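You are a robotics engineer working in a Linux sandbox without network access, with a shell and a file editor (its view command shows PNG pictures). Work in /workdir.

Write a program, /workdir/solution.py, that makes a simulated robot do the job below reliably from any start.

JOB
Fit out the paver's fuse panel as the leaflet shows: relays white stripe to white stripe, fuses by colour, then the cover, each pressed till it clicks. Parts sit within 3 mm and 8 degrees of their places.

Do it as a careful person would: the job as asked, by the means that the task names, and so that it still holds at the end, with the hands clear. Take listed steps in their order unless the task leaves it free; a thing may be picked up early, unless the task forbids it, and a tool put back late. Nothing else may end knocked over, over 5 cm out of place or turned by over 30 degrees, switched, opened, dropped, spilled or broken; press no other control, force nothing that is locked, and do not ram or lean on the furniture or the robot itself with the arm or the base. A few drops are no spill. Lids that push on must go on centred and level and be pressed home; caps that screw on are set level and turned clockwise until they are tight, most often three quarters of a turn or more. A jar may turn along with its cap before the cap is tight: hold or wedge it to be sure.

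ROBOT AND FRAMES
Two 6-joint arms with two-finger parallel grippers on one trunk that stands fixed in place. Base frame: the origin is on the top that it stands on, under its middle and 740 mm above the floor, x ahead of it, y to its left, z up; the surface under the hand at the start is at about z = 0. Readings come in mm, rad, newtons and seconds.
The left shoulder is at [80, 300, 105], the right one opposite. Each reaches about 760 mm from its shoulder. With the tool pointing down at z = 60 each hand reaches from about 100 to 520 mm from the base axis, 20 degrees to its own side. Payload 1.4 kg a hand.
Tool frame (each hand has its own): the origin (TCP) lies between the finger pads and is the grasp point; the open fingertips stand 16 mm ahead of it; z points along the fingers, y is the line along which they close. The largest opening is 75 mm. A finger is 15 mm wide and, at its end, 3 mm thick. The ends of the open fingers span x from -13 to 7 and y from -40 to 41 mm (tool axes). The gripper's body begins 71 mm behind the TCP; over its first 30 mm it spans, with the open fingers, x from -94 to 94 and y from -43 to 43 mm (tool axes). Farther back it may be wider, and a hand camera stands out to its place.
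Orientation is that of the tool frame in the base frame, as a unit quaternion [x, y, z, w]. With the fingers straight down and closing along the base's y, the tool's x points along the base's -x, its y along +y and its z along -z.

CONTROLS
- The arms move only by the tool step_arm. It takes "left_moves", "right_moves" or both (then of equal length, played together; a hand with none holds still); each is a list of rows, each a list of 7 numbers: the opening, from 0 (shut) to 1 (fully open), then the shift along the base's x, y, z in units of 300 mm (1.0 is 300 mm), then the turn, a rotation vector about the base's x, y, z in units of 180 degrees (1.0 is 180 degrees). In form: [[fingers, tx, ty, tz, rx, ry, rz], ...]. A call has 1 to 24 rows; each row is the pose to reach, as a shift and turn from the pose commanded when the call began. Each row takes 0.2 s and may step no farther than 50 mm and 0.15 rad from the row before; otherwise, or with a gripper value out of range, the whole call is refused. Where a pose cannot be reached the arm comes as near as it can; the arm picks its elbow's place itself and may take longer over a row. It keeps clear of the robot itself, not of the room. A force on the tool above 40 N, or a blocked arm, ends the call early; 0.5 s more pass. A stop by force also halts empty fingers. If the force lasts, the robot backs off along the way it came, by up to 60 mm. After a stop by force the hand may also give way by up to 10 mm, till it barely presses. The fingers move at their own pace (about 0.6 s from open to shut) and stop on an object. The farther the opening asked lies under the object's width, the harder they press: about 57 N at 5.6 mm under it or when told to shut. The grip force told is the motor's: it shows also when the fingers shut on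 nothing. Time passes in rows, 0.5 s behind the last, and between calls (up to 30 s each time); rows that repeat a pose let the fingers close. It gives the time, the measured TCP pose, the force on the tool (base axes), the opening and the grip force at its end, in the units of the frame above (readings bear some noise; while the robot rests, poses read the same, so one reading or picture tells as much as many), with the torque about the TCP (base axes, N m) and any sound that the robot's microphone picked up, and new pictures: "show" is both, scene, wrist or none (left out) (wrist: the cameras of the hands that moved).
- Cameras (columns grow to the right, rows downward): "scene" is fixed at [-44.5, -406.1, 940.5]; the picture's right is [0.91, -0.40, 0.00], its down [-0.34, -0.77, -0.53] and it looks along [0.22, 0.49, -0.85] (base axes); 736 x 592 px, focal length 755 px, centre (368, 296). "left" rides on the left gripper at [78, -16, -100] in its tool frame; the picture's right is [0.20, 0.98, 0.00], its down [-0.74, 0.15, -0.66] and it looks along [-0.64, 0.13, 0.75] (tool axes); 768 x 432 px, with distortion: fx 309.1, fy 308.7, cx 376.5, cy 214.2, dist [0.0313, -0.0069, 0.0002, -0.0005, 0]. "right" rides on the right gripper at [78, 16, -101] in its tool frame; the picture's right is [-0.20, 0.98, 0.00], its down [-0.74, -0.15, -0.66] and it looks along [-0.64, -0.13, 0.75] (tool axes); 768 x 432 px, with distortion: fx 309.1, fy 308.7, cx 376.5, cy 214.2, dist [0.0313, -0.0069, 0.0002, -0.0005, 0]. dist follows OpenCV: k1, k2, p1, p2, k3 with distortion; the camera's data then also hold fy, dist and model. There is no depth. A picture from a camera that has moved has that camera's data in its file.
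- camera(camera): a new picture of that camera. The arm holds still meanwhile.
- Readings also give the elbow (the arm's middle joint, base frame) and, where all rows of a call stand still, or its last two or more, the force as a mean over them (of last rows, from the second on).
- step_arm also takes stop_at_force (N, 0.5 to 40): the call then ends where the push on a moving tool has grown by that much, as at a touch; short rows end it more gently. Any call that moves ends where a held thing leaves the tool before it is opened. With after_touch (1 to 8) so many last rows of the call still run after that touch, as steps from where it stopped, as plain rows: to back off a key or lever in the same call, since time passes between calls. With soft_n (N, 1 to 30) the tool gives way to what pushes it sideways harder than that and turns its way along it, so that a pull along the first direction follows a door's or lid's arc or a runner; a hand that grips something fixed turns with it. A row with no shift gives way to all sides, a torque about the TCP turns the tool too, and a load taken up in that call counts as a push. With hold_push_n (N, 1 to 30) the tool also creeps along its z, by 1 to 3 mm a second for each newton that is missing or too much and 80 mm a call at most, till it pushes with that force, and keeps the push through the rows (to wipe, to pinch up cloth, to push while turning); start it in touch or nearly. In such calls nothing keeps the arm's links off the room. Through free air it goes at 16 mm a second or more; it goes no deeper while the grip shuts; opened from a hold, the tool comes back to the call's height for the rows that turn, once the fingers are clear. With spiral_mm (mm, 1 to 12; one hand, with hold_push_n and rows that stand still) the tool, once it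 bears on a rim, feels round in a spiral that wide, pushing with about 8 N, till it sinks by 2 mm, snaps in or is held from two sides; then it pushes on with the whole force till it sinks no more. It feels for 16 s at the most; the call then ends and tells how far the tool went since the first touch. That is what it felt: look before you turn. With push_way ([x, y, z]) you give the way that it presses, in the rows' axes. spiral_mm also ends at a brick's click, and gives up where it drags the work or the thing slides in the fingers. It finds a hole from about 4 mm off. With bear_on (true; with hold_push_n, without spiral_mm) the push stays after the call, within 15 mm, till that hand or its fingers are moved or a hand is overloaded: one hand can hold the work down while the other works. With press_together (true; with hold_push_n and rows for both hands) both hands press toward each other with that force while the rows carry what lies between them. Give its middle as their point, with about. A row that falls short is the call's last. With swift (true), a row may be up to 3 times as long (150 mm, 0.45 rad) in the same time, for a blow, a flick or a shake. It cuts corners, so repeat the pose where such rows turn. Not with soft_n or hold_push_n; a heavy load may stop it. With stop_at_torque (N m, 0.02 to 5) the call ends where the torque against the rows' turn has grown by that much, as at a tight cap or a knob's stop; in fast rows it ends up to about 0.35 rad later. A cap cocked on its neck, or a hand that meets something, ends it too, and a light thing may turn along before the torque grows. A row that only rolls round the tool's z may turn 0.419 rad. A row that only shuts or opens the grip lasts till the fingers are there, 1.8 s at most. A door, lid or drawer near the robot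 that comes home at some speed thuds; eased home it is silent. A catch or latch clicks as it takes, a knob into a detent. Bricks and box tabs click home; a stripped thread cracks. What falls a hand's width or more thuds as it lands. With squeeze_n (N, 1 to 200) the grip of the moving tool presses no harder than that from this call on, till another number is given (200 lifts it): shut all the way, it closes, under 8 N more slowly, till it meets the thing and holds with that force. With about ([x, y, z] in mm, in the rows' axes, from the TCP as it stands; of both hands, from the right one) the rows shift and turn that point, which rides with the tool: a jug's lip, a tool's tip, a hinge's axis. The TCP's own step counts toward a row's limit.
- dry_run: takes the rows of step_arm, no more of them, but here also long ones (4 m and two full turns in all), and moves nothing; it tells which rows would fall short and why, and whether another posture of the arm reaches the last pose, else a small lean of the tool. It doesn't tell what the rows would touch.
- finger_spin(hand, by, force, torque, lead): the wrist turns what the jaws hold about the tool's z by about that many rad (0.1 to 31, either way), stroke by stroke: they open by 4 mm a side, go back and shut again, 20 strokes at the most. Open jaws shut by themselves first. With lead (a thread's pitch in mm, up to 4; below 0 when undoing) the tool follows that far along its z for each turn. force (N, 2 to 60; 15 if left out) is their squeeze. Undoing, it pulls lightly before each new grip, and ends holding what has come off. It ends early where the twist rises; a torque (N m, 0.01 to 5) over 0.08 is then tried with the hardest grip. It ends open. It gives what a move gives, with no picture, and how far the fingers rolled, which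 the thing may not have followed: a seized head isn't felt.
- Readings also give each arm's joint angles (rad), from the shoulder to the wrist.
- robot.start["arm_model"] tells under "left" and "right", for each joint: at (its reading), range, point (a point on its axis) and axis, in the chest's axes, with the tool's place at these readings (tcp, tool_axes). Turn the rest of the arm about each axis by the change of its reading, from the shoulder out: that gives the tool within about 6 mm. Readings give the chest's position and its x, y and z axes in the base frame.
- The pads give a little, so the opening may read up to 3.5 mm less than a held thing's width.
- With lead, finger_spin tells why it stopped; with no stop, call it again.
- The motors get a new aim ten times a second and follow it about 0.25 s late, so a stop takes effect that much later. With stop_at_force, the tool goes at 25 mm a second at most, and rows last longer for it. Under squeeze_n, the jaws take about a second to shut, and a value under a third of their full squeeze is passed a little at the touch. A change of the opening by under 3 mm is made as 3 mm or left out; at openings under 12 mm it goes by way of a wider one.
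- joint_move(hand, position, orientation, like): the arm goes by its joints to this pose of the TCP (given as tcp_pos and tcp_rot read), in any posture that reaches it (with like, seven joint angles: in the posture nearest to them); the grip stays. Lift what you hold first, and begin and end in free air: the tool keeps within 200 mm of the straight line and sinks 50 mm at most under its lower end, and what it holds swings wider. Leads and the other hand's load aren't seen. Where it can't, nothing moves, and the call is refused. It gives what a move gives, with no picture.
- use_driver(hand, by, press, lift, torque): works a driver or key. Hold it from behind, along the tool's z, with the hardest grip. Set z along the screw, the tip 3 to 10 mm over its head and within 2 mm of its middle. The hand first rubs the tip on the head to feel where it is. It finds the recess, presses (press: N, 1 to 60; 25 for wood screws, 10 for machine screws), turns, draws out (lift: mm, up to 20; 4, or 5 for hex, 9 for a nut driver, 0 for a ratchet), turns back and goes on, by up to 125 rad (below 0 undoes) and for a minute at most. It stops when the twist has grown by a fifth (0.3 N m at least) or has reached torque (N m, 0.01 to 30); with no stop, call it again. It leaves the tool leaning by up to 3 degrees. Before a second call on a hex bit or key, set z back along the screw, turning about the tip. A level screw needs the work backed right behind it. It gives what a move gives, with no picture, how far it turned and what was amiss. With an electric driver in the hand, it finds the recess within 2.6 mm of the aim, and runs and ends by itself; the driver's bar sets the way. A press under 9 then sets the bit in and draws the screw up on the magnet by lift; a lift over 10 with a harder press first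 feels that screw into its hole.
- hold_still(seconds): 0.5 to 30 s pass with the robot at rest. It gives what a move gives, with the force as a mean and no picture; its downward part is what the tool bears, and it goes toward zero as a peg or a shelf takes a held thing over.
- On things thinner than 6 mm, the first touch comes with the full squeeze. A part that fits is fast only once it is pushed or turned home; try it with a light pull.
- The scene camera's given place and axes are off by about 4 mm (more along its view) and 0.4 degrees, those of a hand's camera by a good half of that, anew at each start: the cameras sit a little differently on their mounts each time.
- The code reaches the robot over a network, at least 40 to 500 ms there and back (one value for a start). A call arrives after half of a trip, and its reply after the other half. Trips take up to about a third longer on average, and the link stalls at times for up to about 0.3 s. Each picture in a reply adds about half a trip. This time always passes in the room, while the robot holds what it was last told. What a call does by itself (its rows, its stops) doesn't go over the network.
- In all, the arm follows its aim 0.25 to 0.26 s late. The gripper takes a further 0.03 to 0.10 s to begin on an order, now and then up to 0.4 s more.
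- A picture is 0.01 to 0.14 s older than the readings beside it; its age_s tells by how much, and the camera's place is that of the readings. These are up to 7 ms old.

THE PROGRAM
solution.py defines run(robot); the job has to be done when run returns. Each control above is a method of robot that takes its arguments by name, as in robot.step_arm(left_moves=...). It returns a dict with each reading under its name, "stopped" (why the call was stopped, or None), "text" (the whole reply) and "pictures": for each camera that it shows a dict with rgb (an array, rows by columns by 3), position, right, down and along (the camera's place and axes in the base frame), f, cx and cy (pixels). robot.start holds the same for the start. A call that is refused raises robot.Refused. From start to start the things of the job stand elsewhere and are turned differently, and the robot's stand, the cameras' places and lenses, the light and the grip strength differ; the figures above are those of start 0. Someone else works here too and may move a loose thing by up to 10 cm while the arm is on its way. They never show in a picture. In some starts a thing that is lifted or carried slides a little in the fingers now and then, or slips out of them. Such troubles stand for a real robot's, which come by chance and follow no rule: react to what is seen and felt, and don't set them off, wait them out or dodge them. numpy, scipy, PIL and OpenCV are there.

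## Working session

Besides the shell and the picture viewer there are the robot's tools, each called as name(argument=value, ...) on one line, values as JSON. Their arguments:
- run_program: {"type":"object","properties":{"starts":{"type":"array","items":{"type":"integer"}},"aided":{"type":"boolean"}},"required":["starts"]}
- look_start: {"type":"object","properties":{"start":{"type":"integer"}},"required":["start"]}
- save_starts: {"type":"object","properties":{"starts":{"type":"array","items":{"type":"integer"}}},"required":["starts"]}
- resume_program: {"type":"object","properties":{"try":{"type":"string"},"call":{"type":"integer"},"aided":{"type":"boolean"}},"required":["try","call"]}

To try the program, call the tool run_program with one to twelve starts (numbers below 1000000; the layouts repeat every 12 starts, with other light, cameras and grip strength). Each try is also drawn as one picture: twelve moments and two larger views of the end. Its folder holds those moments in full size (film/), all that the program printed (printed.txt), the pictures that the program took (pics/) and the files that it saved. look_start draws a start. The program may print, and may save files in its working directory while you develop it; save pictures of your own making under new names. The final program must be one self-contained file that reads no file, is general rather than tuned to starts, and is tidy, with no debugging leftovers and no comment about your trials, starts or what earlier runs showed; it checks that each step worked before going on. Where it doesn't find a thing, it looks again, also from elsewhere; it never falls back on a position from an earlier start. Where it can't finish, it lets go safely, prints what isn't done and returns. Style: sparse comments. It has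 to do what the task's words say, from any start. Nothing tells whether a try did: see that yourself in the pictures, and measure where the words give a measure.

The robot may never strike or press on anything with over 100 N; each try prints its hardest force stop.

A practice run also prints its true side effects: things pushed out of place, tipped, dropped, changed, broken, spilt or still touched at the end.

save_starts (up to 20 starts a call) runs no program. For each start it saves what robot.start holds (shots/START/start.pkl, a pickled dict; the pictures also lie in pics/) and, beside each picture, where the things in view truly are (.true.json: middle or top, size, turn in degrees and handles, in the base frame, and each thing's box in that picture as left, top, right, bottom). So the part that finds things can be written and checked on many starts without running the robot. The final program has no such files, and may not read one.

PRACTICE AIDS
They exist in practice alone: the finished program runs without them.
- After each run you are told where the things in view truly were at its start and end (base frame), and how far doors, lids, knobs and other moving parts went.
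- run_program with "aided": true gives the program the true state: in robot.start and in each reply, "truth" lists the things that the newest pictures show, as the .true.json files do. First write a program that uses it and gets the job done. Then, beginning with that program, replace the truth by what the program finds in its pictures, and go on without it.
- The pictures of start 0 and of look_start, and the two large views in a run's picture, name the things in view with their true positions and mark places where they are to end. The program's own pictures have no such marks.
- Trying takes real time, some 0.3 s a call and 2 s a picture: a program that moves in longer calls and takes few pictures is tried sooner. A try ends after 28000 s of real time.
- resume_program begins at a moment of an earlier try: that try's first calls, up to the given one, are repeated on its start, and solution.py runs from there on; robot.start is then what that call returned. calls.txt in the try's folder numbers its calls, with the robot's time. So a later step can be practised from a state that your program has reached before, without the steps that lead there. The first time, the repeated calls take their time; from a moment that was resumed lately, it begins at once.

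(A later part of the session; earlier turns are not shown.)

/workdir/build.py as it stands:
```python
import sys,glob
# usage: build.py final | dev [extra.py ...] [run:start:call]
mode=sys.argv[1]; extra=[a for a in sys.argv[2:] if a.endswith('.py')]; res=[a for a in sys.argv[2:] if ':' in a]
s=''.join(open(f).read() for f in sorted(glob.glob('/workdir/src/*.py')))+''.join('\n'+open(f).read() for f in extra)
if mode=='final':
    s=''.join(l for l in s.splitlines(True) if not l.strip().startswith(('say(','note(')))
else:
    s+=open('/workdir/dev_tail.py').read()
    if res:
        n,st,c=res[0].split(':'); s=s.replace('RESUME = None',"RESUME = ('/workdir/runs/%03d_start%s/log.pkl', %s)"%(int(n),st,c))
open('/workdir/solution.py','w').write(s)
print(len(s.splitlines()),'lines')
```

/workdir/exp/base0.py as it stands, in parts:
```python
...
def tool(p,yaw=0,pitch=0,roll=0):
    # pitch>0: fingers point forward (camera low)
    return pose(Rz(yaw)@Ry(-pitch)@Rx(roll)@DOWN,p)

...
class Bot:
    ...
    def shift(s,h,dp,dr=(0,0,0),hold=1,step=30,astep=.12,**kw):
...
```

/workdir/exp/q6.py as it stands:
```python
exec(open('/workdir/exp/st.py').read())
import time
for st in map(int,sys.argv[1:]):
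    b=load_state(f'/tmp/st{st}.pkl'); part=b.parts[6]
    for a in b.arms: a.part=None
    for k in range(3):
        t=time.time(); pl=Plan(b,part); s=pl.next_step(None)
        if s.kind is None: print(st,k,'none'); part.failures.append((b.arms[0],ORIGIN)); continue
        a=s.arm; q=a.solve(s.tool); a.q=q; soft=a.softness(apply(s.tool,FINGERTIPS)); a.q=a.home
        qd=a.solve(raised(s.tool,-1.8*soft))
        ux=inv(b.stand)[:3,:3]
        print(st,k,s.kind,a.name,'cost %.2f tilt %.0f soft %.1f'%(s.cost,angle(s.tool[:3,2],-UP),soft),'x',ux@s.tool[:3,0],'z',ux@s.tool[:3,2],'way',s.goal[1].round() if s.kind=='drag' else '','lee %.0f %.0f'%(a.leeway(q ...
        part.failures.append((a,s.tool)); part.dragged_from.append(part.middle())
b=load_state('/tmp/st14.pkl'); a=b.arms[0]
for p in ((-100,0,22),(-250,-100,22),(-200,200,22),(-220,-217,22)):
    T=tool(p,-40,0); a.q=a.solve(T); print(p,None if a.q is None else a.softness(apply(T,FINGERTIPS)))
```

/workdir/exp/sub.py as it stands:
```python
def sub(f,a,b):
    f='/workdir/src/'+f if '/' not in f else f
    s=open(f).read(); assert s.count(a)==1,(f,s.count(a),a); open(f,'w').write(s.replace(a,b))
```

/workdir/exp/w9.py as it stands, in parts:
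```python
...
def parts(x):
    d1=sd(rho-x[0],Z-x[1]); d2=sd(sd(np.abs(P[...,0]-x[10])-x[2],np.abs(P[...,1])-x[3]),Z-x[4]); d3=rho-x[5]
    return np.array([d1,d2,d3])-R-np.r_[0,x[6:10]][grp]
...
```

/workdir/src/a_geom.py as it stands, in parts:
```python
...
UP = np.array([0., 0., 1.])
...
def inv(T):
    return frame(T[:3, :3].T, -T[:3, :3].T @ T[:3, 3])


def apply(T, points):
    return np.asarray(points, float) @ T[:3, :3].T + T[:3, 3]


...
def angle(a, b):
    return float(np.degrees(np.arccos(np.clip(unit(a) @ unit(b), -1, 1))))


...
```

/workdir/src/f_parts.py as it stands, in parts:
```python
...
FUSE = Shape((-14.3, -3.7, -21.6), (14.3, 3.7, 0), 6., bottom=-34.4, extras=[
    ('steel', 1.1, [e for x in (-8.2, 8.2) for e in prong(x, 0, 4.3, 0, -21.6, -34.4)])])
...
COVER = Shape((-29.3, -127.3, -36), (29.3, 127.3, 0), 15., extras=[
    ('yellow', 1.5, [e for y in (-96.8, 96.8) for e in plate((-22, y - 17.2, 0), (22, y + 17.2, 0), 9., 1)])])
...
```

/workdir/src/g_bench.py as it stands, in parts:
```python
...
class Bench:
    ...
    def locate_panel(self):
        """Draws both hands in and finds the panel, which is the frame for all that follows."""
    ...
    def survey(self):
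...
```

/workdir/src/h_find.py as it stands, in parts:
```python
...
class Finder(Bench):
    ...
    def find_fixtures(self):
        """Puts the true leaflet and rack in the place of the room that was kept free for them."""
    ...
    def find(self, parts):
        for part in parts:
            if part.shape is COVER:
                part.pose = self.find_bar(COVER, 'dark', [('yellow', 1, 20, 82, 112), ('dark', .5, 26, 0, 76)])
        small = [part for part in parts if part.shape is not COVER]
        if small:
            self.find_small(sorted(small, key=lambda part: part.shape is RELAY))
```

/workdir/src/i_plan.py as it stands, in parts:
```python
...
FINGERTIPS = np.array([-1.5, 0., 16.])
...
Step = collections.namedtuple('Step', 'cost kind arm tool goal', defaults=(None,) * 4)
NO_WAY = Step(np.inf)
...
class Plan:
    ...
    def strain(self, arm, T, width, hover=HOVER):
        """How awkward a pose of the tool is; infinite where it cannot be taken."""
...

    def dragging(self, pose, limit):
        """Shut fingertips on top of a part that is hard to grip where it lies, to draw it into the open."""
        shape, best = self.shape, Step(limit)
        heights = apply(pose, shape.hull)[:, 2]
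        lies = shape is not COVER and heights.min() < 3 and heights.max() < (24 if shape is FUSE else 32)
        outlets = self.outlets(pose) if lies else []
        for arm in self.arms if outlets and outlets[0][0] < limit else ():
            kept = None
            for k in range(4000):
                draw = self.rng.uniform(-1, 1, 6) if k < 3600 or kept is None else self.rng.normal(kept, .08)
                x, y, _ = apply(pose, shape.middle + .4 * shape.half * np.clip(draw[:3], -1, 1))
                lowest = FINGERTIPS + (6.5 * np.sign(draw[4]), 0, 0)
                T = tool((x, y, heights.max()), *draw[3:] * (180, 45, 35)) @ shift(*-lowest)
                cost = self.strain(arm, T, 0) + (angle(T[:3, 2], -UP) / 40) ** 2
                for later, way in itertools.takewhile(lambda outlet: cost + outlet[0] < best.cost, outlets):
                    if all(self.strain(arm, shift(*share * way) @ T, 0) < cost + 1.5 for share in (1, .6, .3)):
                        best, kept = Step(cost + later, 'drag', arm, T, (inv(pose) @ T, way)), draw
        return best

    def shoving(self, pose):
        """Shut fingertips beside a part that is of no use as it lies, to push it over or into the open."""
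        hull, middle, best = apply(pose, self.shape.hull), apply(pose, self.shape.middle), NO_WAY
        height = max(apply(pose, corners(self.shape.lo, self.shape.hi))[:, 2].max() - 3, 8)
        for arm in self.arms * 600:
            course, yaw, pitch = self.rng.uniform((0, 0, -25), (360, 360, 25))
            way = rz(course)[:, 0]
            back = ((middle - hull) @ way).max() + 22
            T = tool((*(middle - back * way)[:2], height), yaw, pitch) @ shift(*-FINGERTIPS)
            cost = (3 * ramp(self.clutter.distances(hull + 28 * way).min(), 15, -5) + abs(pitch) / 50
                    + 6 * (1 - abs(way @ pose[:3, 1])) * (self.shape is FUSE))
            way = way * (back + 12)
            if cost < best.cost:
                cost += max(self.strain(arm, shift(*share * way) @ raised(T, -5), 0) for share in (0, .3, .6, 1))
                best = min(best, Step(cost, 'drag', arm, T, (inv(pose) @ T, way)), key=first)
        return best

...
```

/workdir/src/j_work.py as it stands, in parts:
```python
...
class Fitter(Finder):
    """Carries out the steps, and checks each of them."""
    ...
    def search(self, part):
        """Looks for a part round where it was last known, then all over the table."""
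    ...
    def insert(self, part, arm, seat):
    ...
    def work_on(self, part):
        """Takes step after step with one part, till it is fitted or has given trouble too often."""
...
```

```bash
cd /workdir; export OMP_NUM_THREADS=1 OPENBLAS_NUM_THREADS=1; python - <<'E'
import sys; sys.path.insert(0,'/workdir/exp')
from sub import sub
s=open('src/i_plan.py').read()
a=s.index("    def dragging(self, pose, limit):"); b=s.index("    def shoving(self, pose):")
s=s[:a]+'''    def drag_by(self, arm, pose, outlets, limit):
        """One round of random search for a touch on top of a part, and for the outlet to draw it to."""
        shape, best, kept = self.shape, Step(limit), None
        top = apply(pose, shape.hull)[:, 2].max()
        for k in range(1400):
            draw = self.rng.uniform(-1, 1, 6) if k < 1200 or kept is None else self.rng.normal(kept, .08)
            x, y, _ = apply(pose, shape.middle + .4 * shape.half * np.clip(draw[:3], -1, 1))
            lowest = FINGERTIPS + (6.5 * np.sign(draw[4]), 0, 0)
            T = tool((x, y, top), *draw[3:] * (180, 45, 35)) @ shift(*-lowest)
            cost = self.strain(arm, T, 0) + (angle(T[:3, 2], -UP) / 36) ** 2
            for later, way in itertools.takewhile(lambda outlet: cost + outlet[0] < best.cost, outlets):
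                if all(self.strain(arm, shift(*share * way) @ T, 0) < cost + 1.5 for share in (1, .6, .3)):
                    best, kept = Step(cost + later, 'drag', arm, T, (inv(pose) @ T, way)), draw
        return best

    def dragging(self, pose, limit):
        """Shut fingertips on top of a part that is hard to grip where it lies, to draw it into the open."""
        heights, best = apply(pose, self.shape.hull)[:, 2], NO_WAY
        lies = self.shape is not COVER and heights.min() < 3 and heights.max() < (24 if self.shape is FUSE else 32)
        outlets = self.outlets(pose) if lies else []
        for arm in self.arms * 6 if outlets and outlets[0][0] < limit else ():
            step = self.drag_by(arm, pose, outlets, limit)
            best = min(best, step if step.kind else NO_WAY, key=first)
            if best.cost < outlets[0][0] + .3:
                break
        return best

'''+s[b:]
open('src/i_plan.py','w').write(s)
E
(python exp/q6.py 14 26 38 > /tmp/a.txt &  python exp/q6.py 50 62 74 > /tmp/b.txt; wait); grep -h drag /tmp/a.txt /tmp/b.txt;  grep -h -E "none|take|Error" /tmp/a.txt /tmp/b.txt; cat exp/o4.py exp/o5.py | head -60
```

```text
14 0 drag left cost 2.20 tilt 22 soft 5.2 x [-0.96 -0.19  0.21] z [-0.13 -0.36 -0.93] way [28. 48.  0.] lee 9 9 [ 88.  26.  99.  30.  79. 106.] 38s
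14 1 drag left cost 2.67 tilt 33 soft 5.8 x [-0.89 -0.16  0.43] z [-0.32 -0.44 -0.84] way [28. 48.  0.] lee 9 9 [ 83.  25. 107.  18.  66. 106.] 34s
14 2 drag left cost 2.80 tilt 32 soft 5.9 x [-0.97  0.02  0.24] z [-0.22 -0.49 -0.85] way [28. 48.  0.] lee 8 8 [ 86.  23. 109.  15.  73.  95.] 28s
26 0 drag left cost 2.82 tilt 19 soft 4.8 x [-0.94 -0.23  0.24] z [-0.18 -0.26 -0.95] way [14. 53.  0.] lee 7 6 [ 87.  30.  91.  39.  76. 107.] 28s
26 1 drag left cost 3.06 tilt 30 soft 5.4 x [-0.87 -0.21  0.44] z [-0.35 -0.35 -0.87] way [14. 53.  0.] lee 8 8 [ 83.  28. 100.  28.  64. 107.] 29s
26 2 drag left cost 3.19 tilt 40 soft 5.1 x [ 0.65  0.42 -0.63] z [-0.47 -0.43 -0.77] way [14. 53.  0.] lee 11 9 [ 88.  26.  97.  24.  59. -45.] 26s
38 0 drag left cost 2.26 tilt 22 soft 5.2 x [-0.94 -0.23  0.27] z [-0.19 -0.33 -0.93] way [28. 48.  0.] lee 9 9 [ 87.  27.  98.  32.  76. 108.] 25s
38 1 drag left cost 2.87 tilt 45 soft 5.8 x [ 0.52  0.48 -0.71] z [-0.47 -0.53 -0.7 ] way [28. 48.  0.] lee 13 12 [ 88.  24. 104.  11.  59. -34.] 40s
38 2 drag left cost 2.46 tilt 30 soft 5.8 x [-0.98 -0.01  0.21] z [-0.18 -0.47 -0.86] way [28. 48.  0.] lee 9 9 [ 87.  23. 107.  18.  76.  96.] 30s
50 0 drag left cost 2.70 tilt 21 soft 5.0 x [-0.93 -0.22  0.28] z [-0.21 -0.29 -0.93] way [14. 53.  0.] lee 7 5 [ 86.  30.  93.  36.  74. 106.] 31s
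50 1 drag left cost 3.00 tilt 41 soft 5.2 x [ 0.59  0.47 -0.65] z [-0.48 -0.45 -0.76] way [14. 53.  0.] lee 11 9 [ 88.  26.  98.  21.  58. -40.] 28s
50 2 drag left cost 3.19 tilt 33 soft 5.6 x [-0.86 -0.16  0.48] z [-0.39 -0.38 -0.84] way [14. 53.  0.] lee 7 7 [ 82.  28. 102.  24.  61. 105.] 21s
62 0 drag left cost 2.37 tilt 23 soft 5.4 x [-0.96 -0.21  0.2 ] z [-0.12 -0.37 -0.92] way [28. 48.  0.] lee 9 9 [ 88.  25. 100.  29.  80. 107.] 24s
62 1 drag left cost 2.83 tilt 45 soft 5.8 x [ 0.74  0.17 -0.65] z [-0.52 -0.48 -0.71] way [28. 48.  0.] lee 14 14 [ 88.  22. 107.  13.  56. -58.] 29s
62 2 drag left cost 2.77 tilt 28 soft 5.4 x [-0.89 -0.21  0.41] z [-0.33 -0.34 -0.88] way [28. 48.  0.] lee 8 8 [ 84.  29.  99.  30.  66. 106.] 25s
74 0 drag left cost 2.28 tilt 21 soft 5.2 x [-0.96 -0.19  0.2 ] z [-0.12 -0.34 -0.93] way [28. 48.  0.] lee 9 9 [ 88.  26.  98.  32.  80. 106.] 25s
74 1 drag left cost 2.75 tilt 44 soft 5.6 x [ 0.73  0.22 -0.65] z [-0.51 -0.47 -0.72] way [28. 48.  0.] lee 13 13 [ 88.  23. 105.  16.  56. -55.] 27s
74 2 drag left cost 2.70 tilt 46 soft 5.9 x [ 0.42  0.56 -0.71] z [-0.43 -0.57 -0.7 ] way [28. 48.  0.] lee 15 12 [ 88.  22. 107.   7.  61. -25.] 26s
TIME_LIMIT = 2800.
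def old_shallowness(shape, pose, T, width):
    """The cost of catching a flat fuse by its upper rim only, or aslant, which makes it roll over in the fingers."""
    if shape is not FUSE or abs(pose[2, 1]) < .7:
        return 0.
    tips = apply(inv(pose) @ T, grid((-8, 5), (-width / 2, width / 2), 16))
    aslant = ramp(abs(pose[2, 1]), .992, .975) * (abs(T[:3, 1] @ pose[:3, 0]) > .7)
    return 2.5 * ramp((-np.sign(pose[2, 1]) * tips[..., 1]).max(0).min(), 2.5, -1.5) + 1.7 * aslant


class OldPlan:
    """Finds the next step of the easiest way to bring one part to its place."""

    def __init__(self, bench, part):
        self.arms, self.part, self.shape = bench.arms, part, part.shape
        self.rooms = {arm: Room(bench.boxes(part) + arm_boxes(other, other.home, 65.)[:1])
                      for arm, other in zip(self.arms, self.arms[::-1])}
        self.rng = np.random.default_rng(len(part.failures))
        spots = grid(np.arange(-290, 71, 30), np.arange(-440, 441, 30), 6).reshape(-1, 3)
        self.clutter = Room(bench.boxes(part)[1:])
        self.spots = spots[self.clutter.distances(spots).min(0) > 42]
        self.memory = {}

    def strain(self, arm, T, width, hover=HOVER):
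        """How awkward a pose of the tool is; infinite where it cannot be taken."""
        q = arm.solve(T)
        above = None if q is None else arm.solve(raised(T, hover))
        if above is None:
            return np.inf
        gaps = self.rooms[arm].gaps(arm, q, width)
        own = min(gaps[-1], arm.leeway(above, width))
        bulk = (apply(T, BULK[:, :3])[:, 2] - BULK[:, 3]).min()
        if min(gaps.min(), own - 3, bulk - 4) < .3:
            return np.inf
        ends = min(np.minimum(a - arm.limits[:, 0], arm.limits[:, 1] - a).min() for a in (q, above))
        failures = sum(norm(gap(T, F) * (1, 1, 1, 60, 60, 60)) < 14 for who, F in self.part.failures if who is arm)
        return (1.2 * ramp(gaps[1:-1].min(), 9, 0) ** 2 + 2.5 * ramp(own, 24, 3) ** 2 + ramp(bulk, 14, 4)
                + .6 * ramp(ends, 12, 3) + .8 * ramp(q[2], 60, 28) + abs(q[4] - 90) / 250 + 1.2 * failures)

    def reach(self, arm, pose, grip):
        """The cost of taking a grip, with the tool's pose and the opening for it."""
        best = (np.inf, None, None)
        if grip.cost < np.inf and arm.solve(pose @ grip.tool) is not None:
            for rise, spare in itertools.product((0., 1.5, 3.2), (17., 10., 5.)):
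                T, width = raised(pose @ grip.tool, rise), min(grip.span + spare, 75.)
                toll = rise / 6 + (17 - spare) / 25 + old_shallowness(self.shape, pose, T, grip.span)
                if toll < best[0]:
                    best = min(best, (toll + self.strain(arm, T, width), T, width), key=first)
        return best

    def insertion(self, arm, held):
        best = NO_WAY
        for seat in self.part.seats:
            T = seat @ inv(held)
            slant = angle(T[:3, 2], -UP) / LEAN_LIMIT[self.shape]
            if slant < 1 and norm(apply(inv(held), PAD)[:2]) < 20:
                cost = self.strain(arm, T, span(self.shape, held) + 7) + .8 * ramp(slant, .6, 1)
                best = min(best, Step(cost, 'insert', arm, T, seat), key=first)
        return best
```

```bash
cd /workdir; cat > exp/o6.py <<'E'
TIME_LIMIT = 900.


def blue_only(self):
    self.locate_panel()
    self.survey()
    self.find_fixtures()
    self.find(self.parts)
    part = self.parts[6]
    carry = self.carry

    def stop(arm, T):
        global TIME_LIMIT
        TIME_LIMIT = 0
        return carry(arm, T)
    self.carry = stop
    for _ in range(3):
        self.work_on(part)


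Fitter.do_job = blue_only
E
python build.py dev exp/o6.py
```

```text
2285 lines
```

run_program(starts=[170,122,182,194,206,218,230,242])

```text
start 170: the program ran to its end; ended at 316 s after 156 calls; force stops 0; side effects: none; picture: runs/032_start170/film.png
truly, at the start (base frame, mm): orange fuse middle [215.0, -106.0, 22.0], turned -90.0 degrees; yellow fuse middle [255.0, -65.0, 4.0], turned -101.0 degrees; green fuse middle [103.0, -62.0, 4.0], turned 96.0 degrees; blue fuse middle [27.0, -175.0, 4.0], turned 49.0 degrees; green fuse middle [303.0, -222.0, 4.0], turned 35.0 degrees; red fuse middle [143.0, -172.0, 4.0], turned -84.0 degrees; grey relay middle [176.0, 208.0, 14.0], turned -14.0 degrees; brown relay middle [141.0, -8.0, 14.0], turned -2.0 degrees; grey relay middle [237.0, 142.0, 14.0], turned -165.0 degrees; fuse panel cover middle [393.0, 310.0, 18.0], turned -28.0 degrees; fuse panel leaflet middle [535.0, -32.0, 133.0], turned -110.0 degrees; contact cleaner can middle [665.0, 550.0, 99.0], turned -70.0 degrees; terminals box middle [665.0, -430.0, 30.0], turned -95.0 degrees
truly, at the end (base frame, mm): orange fuse middle [215.0, -106.0, 22.0], turned -90.0 degrees; yellow fuse middle [255.0, -65.0, 4.0], turned -101.0 degrees; green fuse middle [103.0, -62.0, 4.0], turned 96.0 degrees; blue fuse middle [216.0, 62.0, 4.0], turned 141.0 degrees; green fuse middle [303.0, -222.0, 4.0], turned 35.0 degrees; red fuse middle [143.0, -172.0, 4.0], turned -84.0 degrees; grey relay middle [176.0, 208.0, 14.0], turned -14.0 degrees; brown relay middle [141.0, -8.0, 14.0], turned -2.0 degrees; grey relay middle [237.0, 142.0, 14.0], turned -165.0 degrees; fuse panel cover middle [393.0, 310.0, 18.0], turned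 -28.0 degrees
Not fitted: grey relay, brown relay, grey relay, orange fuse, yellow fuse, green fuse, blue fuse, green fuse, red fuse, cover

calls 157 pics 38 cpu 106

start 122: the program ran to its end; ended at 345 s after 163 calls; force stops 0; side effects: none; picture: runs/032_start122/film.png
truly, at the start (base frame, mm): orange fuse middle [215.0, -106.0, 22.0], turned -90.0 degrees; yellow fuse middle [255.0, -65.0, 4.0], turned -101.0 degrees; green fuse middle [103.0, -62.0, 4.0], turned 96.0 degrees; blue fuse middle [27.0, -175.0, 4.0], turned 49.0 degrees; green fuse middle [303.0, -222.0, 4.0], turned 35.0 degrees; red fuse middle [143.0, -172.0, 4.0], turned -84.0 degrees; grey relay middle [176.0, 208.0, 14.0], turned -14.0 degrees; brown relay middle [141.0, -8.0, 14.0], turned -2.0 degrees; grey relay middle [237.0, 142.0, 14.0], turned -165.0 degrees; fuse panel cover middle [393.0, 310.0, 18.0], turned -28.0 degrees; fuse panel leaflet middle [535.0, -32.0, 133.0], turned -110.0 degrees; contact cleaner can middle [665.0, 550.0, 99.0], turned -70.0 degrees; terminals box middle [665.0, -430.0, 30.0], turned -95.0 degrees
truly, at the end (base frame, mm): orange fuse middle [215.0, -106.0, 22.0], turned -90.0 degrees; yellow fuse middle [255.0, -65.0, 4.0], turned -101.0 degrees; green fuse middle [103.0, -62.0, 4.0], turned 96.0 degrees; blue fuse middle [46.0, 116.0, 4.0], turned -25.0 degrees; green fuse middle [303.0, -222.0, 4.0], turned 35.0 degrees; red fuse middle [143.0, -172.0, 4.0], turned -84.0 degrees; grey relay middle [176.0, 208.0, 14.0], turned -14.0 degrees; brown relay middle [141.0, -8.0, 14.0], turned -2.0 degrees; grey relay middle [237.0, 142.0, 14.0], turned -165.0 degrees; fuse panel cover middle [393.0, 310.0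, 18.0], turned -28.0 degrees
Not fitted: grey relay, brown relay, grey relay, orange fuse, yellow fuse, green fuse, blue fuse, green fuse, red fuse, cover

calls 164 pics 37 cpu 68

start 182: the program ran to its end; ended at 328 s after 162 calls; force stops 0; side effects: none; picture: runs/032_start182/film.png
truly, at the start (base frame, mm): orange fuse middle [215.0, -106.0, 22.0], turned -90.0 degrees; yellow fuse middle [255.0, -65.0, 4.0], turned -101.0 degrees; green fuse middle [103.0, -62.0, 4.0], turned 96.0 degrees; blue fuse middle [27.0, -175.0, 4.0], turned 49.0 degrees; green fuse middle [303.0, -222.0, 4.0], turned 35.0 degrees; red fuse middle [143.0, -172.0, 4.0], turned -84.0 degrees; grey relay middle [176.0, 208.0, 14.0], turned -14.0 degrees; brown relay middle [141.0, -8.0, 14.0], turned -2.0 degrees; grey relay middle [237.0, 142.0, 14.0], turned -165.0 degrees; fuse panel cover middle [393.0, 310.0, 18.0], turned -28.0 degrees; fuse panel leaflet middle [535.0, -32.0, 133.0], turned -110.0 degrees; contact cleaner can middle [665.0, 550.0, 99.0], turned -70.0 degrees; terminals box middle [665.0, -430.0, 30.0], turned -95.0 degrees
truly, at the end (base frame, mm): orange fuse middle [215.0, -106.0, 22.0], turned -90.0 degrees; yellow fuse middle [255.0, -65.0, 4.0], turned -101.0 degrees; green fuse middle [103.0, -62.0, 4.0], turned 96.0 degrees; blue fuse middle [341.0, -265.0, 4.0], turned 95.0 degrees; green fuse middle [303.0, -222.0, 4.0], turned 35.0 degrees; red fuse middle [143.0, -172.0, 4.0], turned -84.0 degrees; grey relay middle [176.0, 208.0, 14.0], turned -14.0 degrees; brown relay middle [141.0, -8.0, 14.0], turned -2.0 degrees; grey relay middle [237.0, 142.0, 14.0], turned -165.0 degrees; fuse panel cover middle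 [393.0, 310.0, 18.0], turned -28.0 degrees
Not fitted: grey relay, brown relay, grey relay, orange fuse, yellow fuse, green fuse, blue fuse, green fuse, red fuse, cover

calls 163 pics 38 cpu 79

start 194: the program ran to its end; ended at 458 s after 198 calls; force stops 0; side effects: none; picture: runs/032_start194/film.png
truly, at the start (base frame, mm): orange fuse middle [215.0, -106.0, 22.0], turned -90.0 degrees; yellow fuse middle [255.0, -65.0, 4.0], turned -101.0 degrees; green fuse middle [103.0, -62.0, 4.0], turned 96.0 degrees; blue fuse middle [27.0, -175.0, 4.0], turned 49.0 degrees; green fuse middle [303.0, -222.0, 4.0], turned 35.0 degrees; red fuse middle [143.0, -172.0, 4.0], turned -84.0 degrees; grey relay middle [176.0, 208.0, 14.0], turned -14.0 degrees; brown relay middle [141.0, -8.0, 14.0], turned -2.0 degrees; grey relay middle [237.0, 142.0, 14.0], turned -165.0 degrees; fuse panel cover middle [393.0, 310.0, 18.0], turned -28.0 degrees; fuse panel leaflet middle [535.0, -32.0, 133.0], turned -110.0 degrees; contact cleaner can middle [665.0, 550.0, 99.0], turned -70.0 degrees; terminals box middle [665.0, -430.0, 30.0], turned -95.0 degrees
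truly, at the end (base frame, mm): orange fuse middle [215.0, -106.0, 22.0], turned -90.0 degrees; yellow fuse middle [255.0, -65.0, 4.0], turned -101.0 degrees; green fuse middle [103.0, -62.0, 4.0], turned 96.0 degrees; blue fuse middle [214.0, 64.0, 4.0], turned 141.0 degrees; green fuse middle [303.0, -222.0, 4.0], turned 35.0 degrees; red fuse middle [143.0, -172.0, 4.0], turned -84.0 degrees; grey relay middle [176.0, 208.0, 14.0], turned -14.0 degrees; brown relay middle [141.0, -8.0, 14.0], turned -2.0 degrees; grey relay middle [237.0, 142.0, 14.0], turned -165.0 degrees; fuse panel cover middle [393.0, 310.0, 18.0], turned -28.0 degrees
Not fitted: grey relay, brown relay, grey relay, orange fuse, yellow fuse, green fuse, blue fuse, green fuse, red fuse, cover

calls 199 pics 44 cpu 124

start 206: the program ran to its end; ended at 343 s after 160 calls; force stops 0; side effects: none; picture: runs/032_start206/film.png
truly, at the start (base frame, mm): orange fuse middle [215.0, -106.0, 22.0], turned -90.0 degrees; yellow fuse middle [255.0, -65.0, 4.0], turned -101.0 degrees; green fuse middle [103.0, -62.0, 4.0], turned 96.0 degrees; blue fuse middle [27.0, -175.0, 4.0], turned 49.0 degrees; green fuse middle [303.0, -222.0, 4.0], turned 35.0 degrees; red fuse middle [143.0, -172.0, 4.0], turned -84.0 degrees; grey relay middle [176.0, 208.0, 14.0], turned -14.0 degrees; brown relay middle [141.0, -8.0, 14.0], turned -2.0 degrees; fuse panel cover middle [393.0, 310.0, 18.0], turned -28.0 degrees; fuse panel leaflet middle [535.0, -32.0, 133.0], turned -110.0 degrees; contact cleaner can middle [665.0, 550.0, 99.0], turned -70.0 degrees; terminals box middle [665.0, -430.0, 30.0], turned -95.0 degrees
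truly, at the end (base frame, mm): orange fuse middle [215.0, -106.0, 22.0], turned -90.0 degrees; yellow fuse middle [255.0, -65.0, 4.0], turned -101.0 degrees; green fuse middle [103.0, -62.0, 4.0], turned 96.0 degrees; blue fuse middle [338.0, -265.0, 4.0], turned 94.0 degrees; green fuse middle [303.0, -222.0, 4.0], turned 35.0 degrees; red fuse middle [143.0, -172.0, 4.0], turned -84.0 degrees; grey relay middle [176.0, 208.0, 14.0], turned -14.0 degrees; brown relay middle [141.0, -8.0, 14.0], turned -2.0 degrees; fuse panel cover middle [393.0, 310.0, 18.0], turned -28.0 degrees
Not fitted: grey relay, brown relay, grey relay, orange fuse, yellow fuse, green fuse, blue fuse, green fuse, red fuse, cover

calls 161 pics 38 cpu 91

start 218: the program ran to its end; ended at 301 s after 145 calls; force stops 0; side effects: none; picture: runs/032_start218/film.png
truly, at the start (base frame, mm): orange fuse middle [215.0, -106.0, 22.0], turned -90.0 degrees; yellow fuse middle [255.0, -65.0, 4.0], turned -101.0 degrees; green fuse middle [103.0, -62.0, 4.0], turned 96.0 degrees; blue fuse middle [27.0, -175.0, 4.0], turned 49.0 degrees; green fuse middle [303.0, -222.0, 4.0], turned 35.0 degrees; red fuse middle [143.0, -172.0, 4.0], turned -84.0 degrees; grey relay middle [176.0, 208.0, 14.0], turned -14.0 degrees; brown relay middle [141.0, -8.0, 14.0], turned -2.0 degrees; grey relay middle [237.0, 142.0, 14.0], turned -165.0 degrees; fuse panel cover middle [393.0, 310.0, 18.0], turned -28.0 degrees; fuse panel leaflet middle [535.0, -32.0, 133.0], turned -110.0 degrees; contact cleaner can middle [665.0, 550.0, 99.0], turned -70.0 degrees; terminals box middle [665.0, -430.0, 30.0], turned -95.0 degrees
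truly, at the end (base frame, mm): orange fuse middle [215.0, -106.0, 22.0], turned -90.0 degrees; yellow fuse middle [255.0, -65.0, 4.0], turned -101.0 degrees; green fuse middle [103.0, -62.0, 4.0], turned 96.0 degrees; blue fuse middle [216.0, 65.0, 4.0], turned 140.0 degrees; green fuse middle [303.0, -222.0, 4.0], turned 35.0 degrees; red fuse middle [143.0, -172.0, 4.0], turned -84.0 degrees; grey relay middle [176.0, 208.0, 14.0], turned -14.0 degrees; brown relay middle [141.0, -8.0, 14.0], turned -2.0 degrees; grey relay middle [237.0, 142.0, 14.0], turned -165.0 degrees; fuse panel cover middle [393.0, 310.0, 18.0], turned -28.0 degrees
Not fitted: grey relay, brown relay, grey relay, orange fuse, yellow fuse, green fuse, blue fuse, green fuse, red fuse, cover

calls 146 pics 37 cpu 71

start 230: the program ran to its end; ended at 353 s after 166 calls; force stops 0; side effects: none; picture: runs/032_start230/film.png
truly, at the start (base frame, mm): orange fuse middle [215.0, -106.0, 22.0], turned -90.0 degrees; yellow fuse middle [255.0, -65.0, 4.0], turned -101.0 degrees; green fuse middle [103.0, -62.0, 4.0], turned 96.0 degrees; blue fuse middle [27.0, -175.0, 4.0], turned 49.0 degrees; green fuse middle [303.0, -222.0, 4.0], turned 35.0 degrees; red fuse middle [143.0, -172.0, 4.0], turned -84.0 degrees; grey relay middle [176.0, 208.0, 14.0], turned -14.0 degrees; brown relay middle [141.0, -8.0, 14.0], turned -2.0 degrees; grey relay middle [237.0, 142.0, 14.0], turned -165.0 degrees; fuse panel cover middle [393.0, 310.0, 18.0], turned -28.0 degrees; fuse panel leaflet middle [535.0, -32.0, 133.0], turned -110.0 degrees; contact cleaner can middle [665.0, 550.0, 99.0], turned -70.0 degrees; terminals box middle [665.0, -430.0, 30.0], turned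 -95.0 degrees
truly, at the end (base frame, mm): orange fuse middle [215.0, -106.0, 22.0], turned -90.0 degrees; yellow fuse middle [255.0, -65.0, 4.0], turned -101.0 degrees; green fuse middle [103.0, -62.0, 4.0], turned 96.0 degrees; blue fuse middle [215.0, 62.0, 4.0], turned 141.0 degrees; green fuse middle [303.0, -222.0, 4.0], turned 35.0 degrees; red fuse middle [143.0, -172.0, 4.0], turned -84.0 degrees; grey relay middle [176.0, 208.0, 14.0], turned -14.0 degrees; brown relay middle [141.0, -8.0, 14.0], turned -2.0 degrees; grey relay middle [237.0, 142.0, 14.0], turned -165.0 degrees; fuse panel cover middle [393.0, 310.0, 18.0], turned -28.0 degrees
Not fitted: grey relay, brown relay, grey relay, orange fuse, yellow fuse, green fuse, blue fuse, green fuse, red fuse, cover

calls 167 pics 39 cpu 71

start 242: the program ran to its end; ended at 316 s after 150 calls; force stops 0; side effects: none; picture: runs/032_start242/film.png
truly, at the start (base frame, mm): orange fuse middle [215.0, -106.0, 22.0], turned -90.0 degrees; yellow fuse middle [255.0, -65.0, 4.0], turned -101.0 degrees; green fuse middle [103.0, -62.0, 4.0], turned 96.0 degrees; blue fuse middle [27.0, -175.0, 4.0], turned 49.0 degrees; green fuse middle [303.0, -222.0, 4.0], turned 35.0 degrees; red fuse middle [143.0, -172.0, 4.0], turned -84.0 degrees; grey relay middle [176.0, 208.0, 14.0], turned -14.0 degrees; brown relay middle [141.0, -8.0, 14.0], turned -2.0 degrees; grey relay middle [237.0, 142.0, 14.0], turned -165.0 degrees; fuse panel cover middle [393.0, 310.0, 18.0], turned -28.0 degrees; fuse panel leaflet middle [535.0, -32.0, 133.0], turned -110.0 degrees; contact cleaner can middle [665.0, 550.0, 99.0], turned -70.0 degrees; terminals box middle [665.0, -430.0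, 30.0], turned -95.0 degrees
truly, at the end (base frame, mm): orange fuse middle [215.0, -106.0, 22.0], turned -90.0 degrees; yellow fuse middle [255.0, -65.0, 4.0], turned -101.0 degrees; green fuse middle [103.0, -62.0, 4.0], turned 96.0 degrees; blue fuse middle [215.0, 63.0, 4.0], turned 140.0 degrees; green fuse middle [303.0, -222.0, 4.0], turned 35.0 degrees; red fuse middle [143.0, -172.0, 4.0], turned -84.0 degrees; grey relay middle [176.0, 208.0, 14.0], turned -14.0 degrees; brown relay middle [141.0, -8.0, 14.0], turned -2.0 degrees; grey relay middle [237.0, 142.0, 14.0], turned -165.0 degrees; fuse panel cover middle [393.0, 310.0, 18.0], turned -28.0 degrees
Not fitted: grey relay, brown relay, grey relay, orange fuse, yellow fuse, green fuse, blue fuse, green fuse, red fuse, cover

calls 151 pics 37 cpu 73
```

```bash
cd /workdir; for d in runs/032_*; do echo "--- $d"; grep -E "==|touched|dragged|recheck|^[a-zA-Z]|STOPPED|REFUSED|gripped" $d/say.txt | grep -v "^Not" | cut -c1-130; done
```

```text
--- runs/032_start122
[94] == blue fuse drag left 2.93 [-303. -219.   23.] tilt 40 t=206
[100] recheck blue fuse 1.75 [0.73 0.08 1.  ] 
[112]   touched [ 0.77 -3.08 -0.43 -0.02 -0.   -0.  ] -8.99
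[114]   dragged [23.54 35.56 -0.66 -0.05  0.01 -0.02] [27.5  47.63  0.  ] [0.1, -9.1, 3.1]
[119] == blue fuse take right 3.68 [-278. -187.   19.] tilt 15 t=117
[129] recheck blue fuse 2.14 [1.02 1.   1.  ] 
[144] gripped 27.20 28.60
[146] == blue fuse set_down right 2.40 [-282.   66.   21.] tilt 15 t=312
--- runs/032_start170
[88] == blue fuse drag left 3.00 [-306. -220.   23.] tilt 39 t=183
[94] recheck blue fuse 4.12 [0.95 0.57 1.  ] 
[106]   touched [-1.06 -2.74 -1.63 -0.02  0.    0.  ] -9.05
[108]   dragged [11.91 42.11 -1.72 -0.05  0.01 -0.01] [14.24 53.13  0.  ] [-0.2, -8.3, 1.5]
[113] == blue fuse take right 3.07 [-291. -182.   17.] tilt 0 t=100
[123] recheck blue fuse 2.17 [0.86 1.   1.  ] 
[138] gripped 27.40 28.60
[140] == blue fuse set_down right 2.13 [-115.   15.   20.] tilt 0 t=287
--- runs/032_start182
[102] == blue fuse drag left 2.89 [-318. -223.   24.] tilt 24 t=204
[106] recheck blue fuse 1.06 [0.8  0.87 0.55] 
[114]   touched [-1.62 -2.81 -0.47 -0.03  0.   -0.01] -10.04
[116]   dragged [23.11 36.78 -0.08 -0.05  0.03 -0.02] [27.5  47.63  0.  ] [-1.3, -7.8, 1.6]
[124] == blue fuse take right 3.79 [-279. -188.   19.] tilt 15 t=125
[134] recheck blue fuse 2.31 [0.98 1.   1.  ] 
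[147] gripped 27.40 28.60
[148] == blue fuse set_down right 2.40 [  11. -313.   22.] tilt 12 t=304
--- runs/032_start194
[102] == blue fuse drag left 2.35 [-315. -220.   24.] tilt 25 t=216
[110] recheck blue fuse 1.58 [0.58 0.28 0.57] 
[122] == blue fuse drag left 2.31 [-315. -220.   24.] tilt 25 t=278
[136] recheck blue fuse 1.49 [0.68 0.13 0.79] 
[146]   touched [-1.29 -4.35 -0.34 -0.03  0.   -0.  ] -10.09
[148]   dragged [22.92 35.47  0.08 -0.05  0.02 -0.01] [27.5  47.63  0.  ] [0.1, -8.2, 1.5]
[158] == blue fuse take right 3.72 [-278. -189.   19.] tilt 15 t=338
[168] recheck blue fuse 1.65 [0.93 0.99 1.  ] 
[183] gripped 27.70 28.60
[185] == blue fuse set_down right 2.39 [-115.   15.   21.] tilt 12 t=431
--- runs/032_start206
[92] == blue fuse drag left 1.90 [-314. -219.   25.] tilt 19 t=199
[98] recheck blue fuse 1.33 [0.82 0.82 0.79] 
[108]   touched [-1.17 -1.46 -1.08 -0.02  0.   -0.  ] -8.96
[110]   dragged [23.02 37.34 -0.77 -0.05  0.03 -0.01] [27.5  47.63  0.  ] [0.7, -9.6, 1.0]
[119] == blue fuse take right 3.57 [-278. -187.   19.] tilt 15 t=119
[129] recheck blue fuse 0.73 [0.94 0.97 1.  ] 
[146] gripped 27.50 28.60
[147] == blue fuse set_down right 2.39 [   9. -314.   21.] tilt 13 t=319
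--- runs/032_start218
[88] == blue fuse drag right 3.44 [-310. -219.   25.] tilt 29 t=105
[96] recheck blue fuse 1.90 [0.94 0.62 0.64] 
[106]   touched [-1.46 -2.75  0.11 -0.01  0.01 -0.  ] -5.00
[108]   dragged [10.74 50.    0.51 -0.02  0.02 -0.01] [14.24 53.13  0.  ] [-0.7, -6.3, 0.8]
[114] == blue fuse take right 2.97 [-294. -178.   17.] tilt 0 t=254
[118] recheck blue fuse 1.38 [0.89 1.   1.  ] 
[130] gripped 27.60 28.60
[132] == blue fuse set_down right 2.13 [-115.   14.   20.] tilt 0 t=274
--- runs/032_start230
[100] == blue fuse drag left 3.08 [-304. -218.   23.] tilt 41 t=216
[106] recheck blue fuse 1.08 [0.83 0.14 1.  ] 
[118]   touched [-0.76 -2.48  0.45 -0.02  0.   -0.  ] -9.13
[120]   dragged [11.95 40.59  0.37 -0.06  0.01 -0.01] [14.24 53.13  0.  ] [0.0, -8.5, 2.0]
[128] == blue fuse take right 3.08 [-292. -184.   17.] tilt 0 t=125
[138] recheck blue fuse 1.50 [0.85 1.   1.  ] 
[147] gripped 27.30 28.60
[149] == blue fuse set_down right 2.13 [-115.   14.   20.] tilt 0 t=323
--- runs/032_start242
[86] == blue fuse drag left 2.90 [-313. -221.   25.] tilt 23 t=185
[90] recheck blue fuse 1.20 [1.11 1.   0.57] 
[100]   touched [-0.08 -3.   -1.5  -0.02  0.    0.  ] -9.16
[102]   dragged [10.67 43.45 -1.9  -0.05  0.02 -0.01] [14.24 53.13  0.  ] [1.2, -8.9, 1.7]
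[110] == blue fuse take right 2.84 [-292. -180.   17.] tilt 0 t=105
[120] recheck blue fuse 1.11 [0.92 1.   1.  ] 
[135] gripped 27.60 28.60
[137] == blue fuse set_down right 2.13 [-114.   14.   19.] tilt 1 t=289
```

```bash
cd /workdir; rm -rf src_ctx12; cp -r src src_ctx12
python build.py dev exp/o3.py; df -h /workdir | tail -1
```

```text
2265 lines
/dev/vda        252G  3.7G   78G   5% /
```

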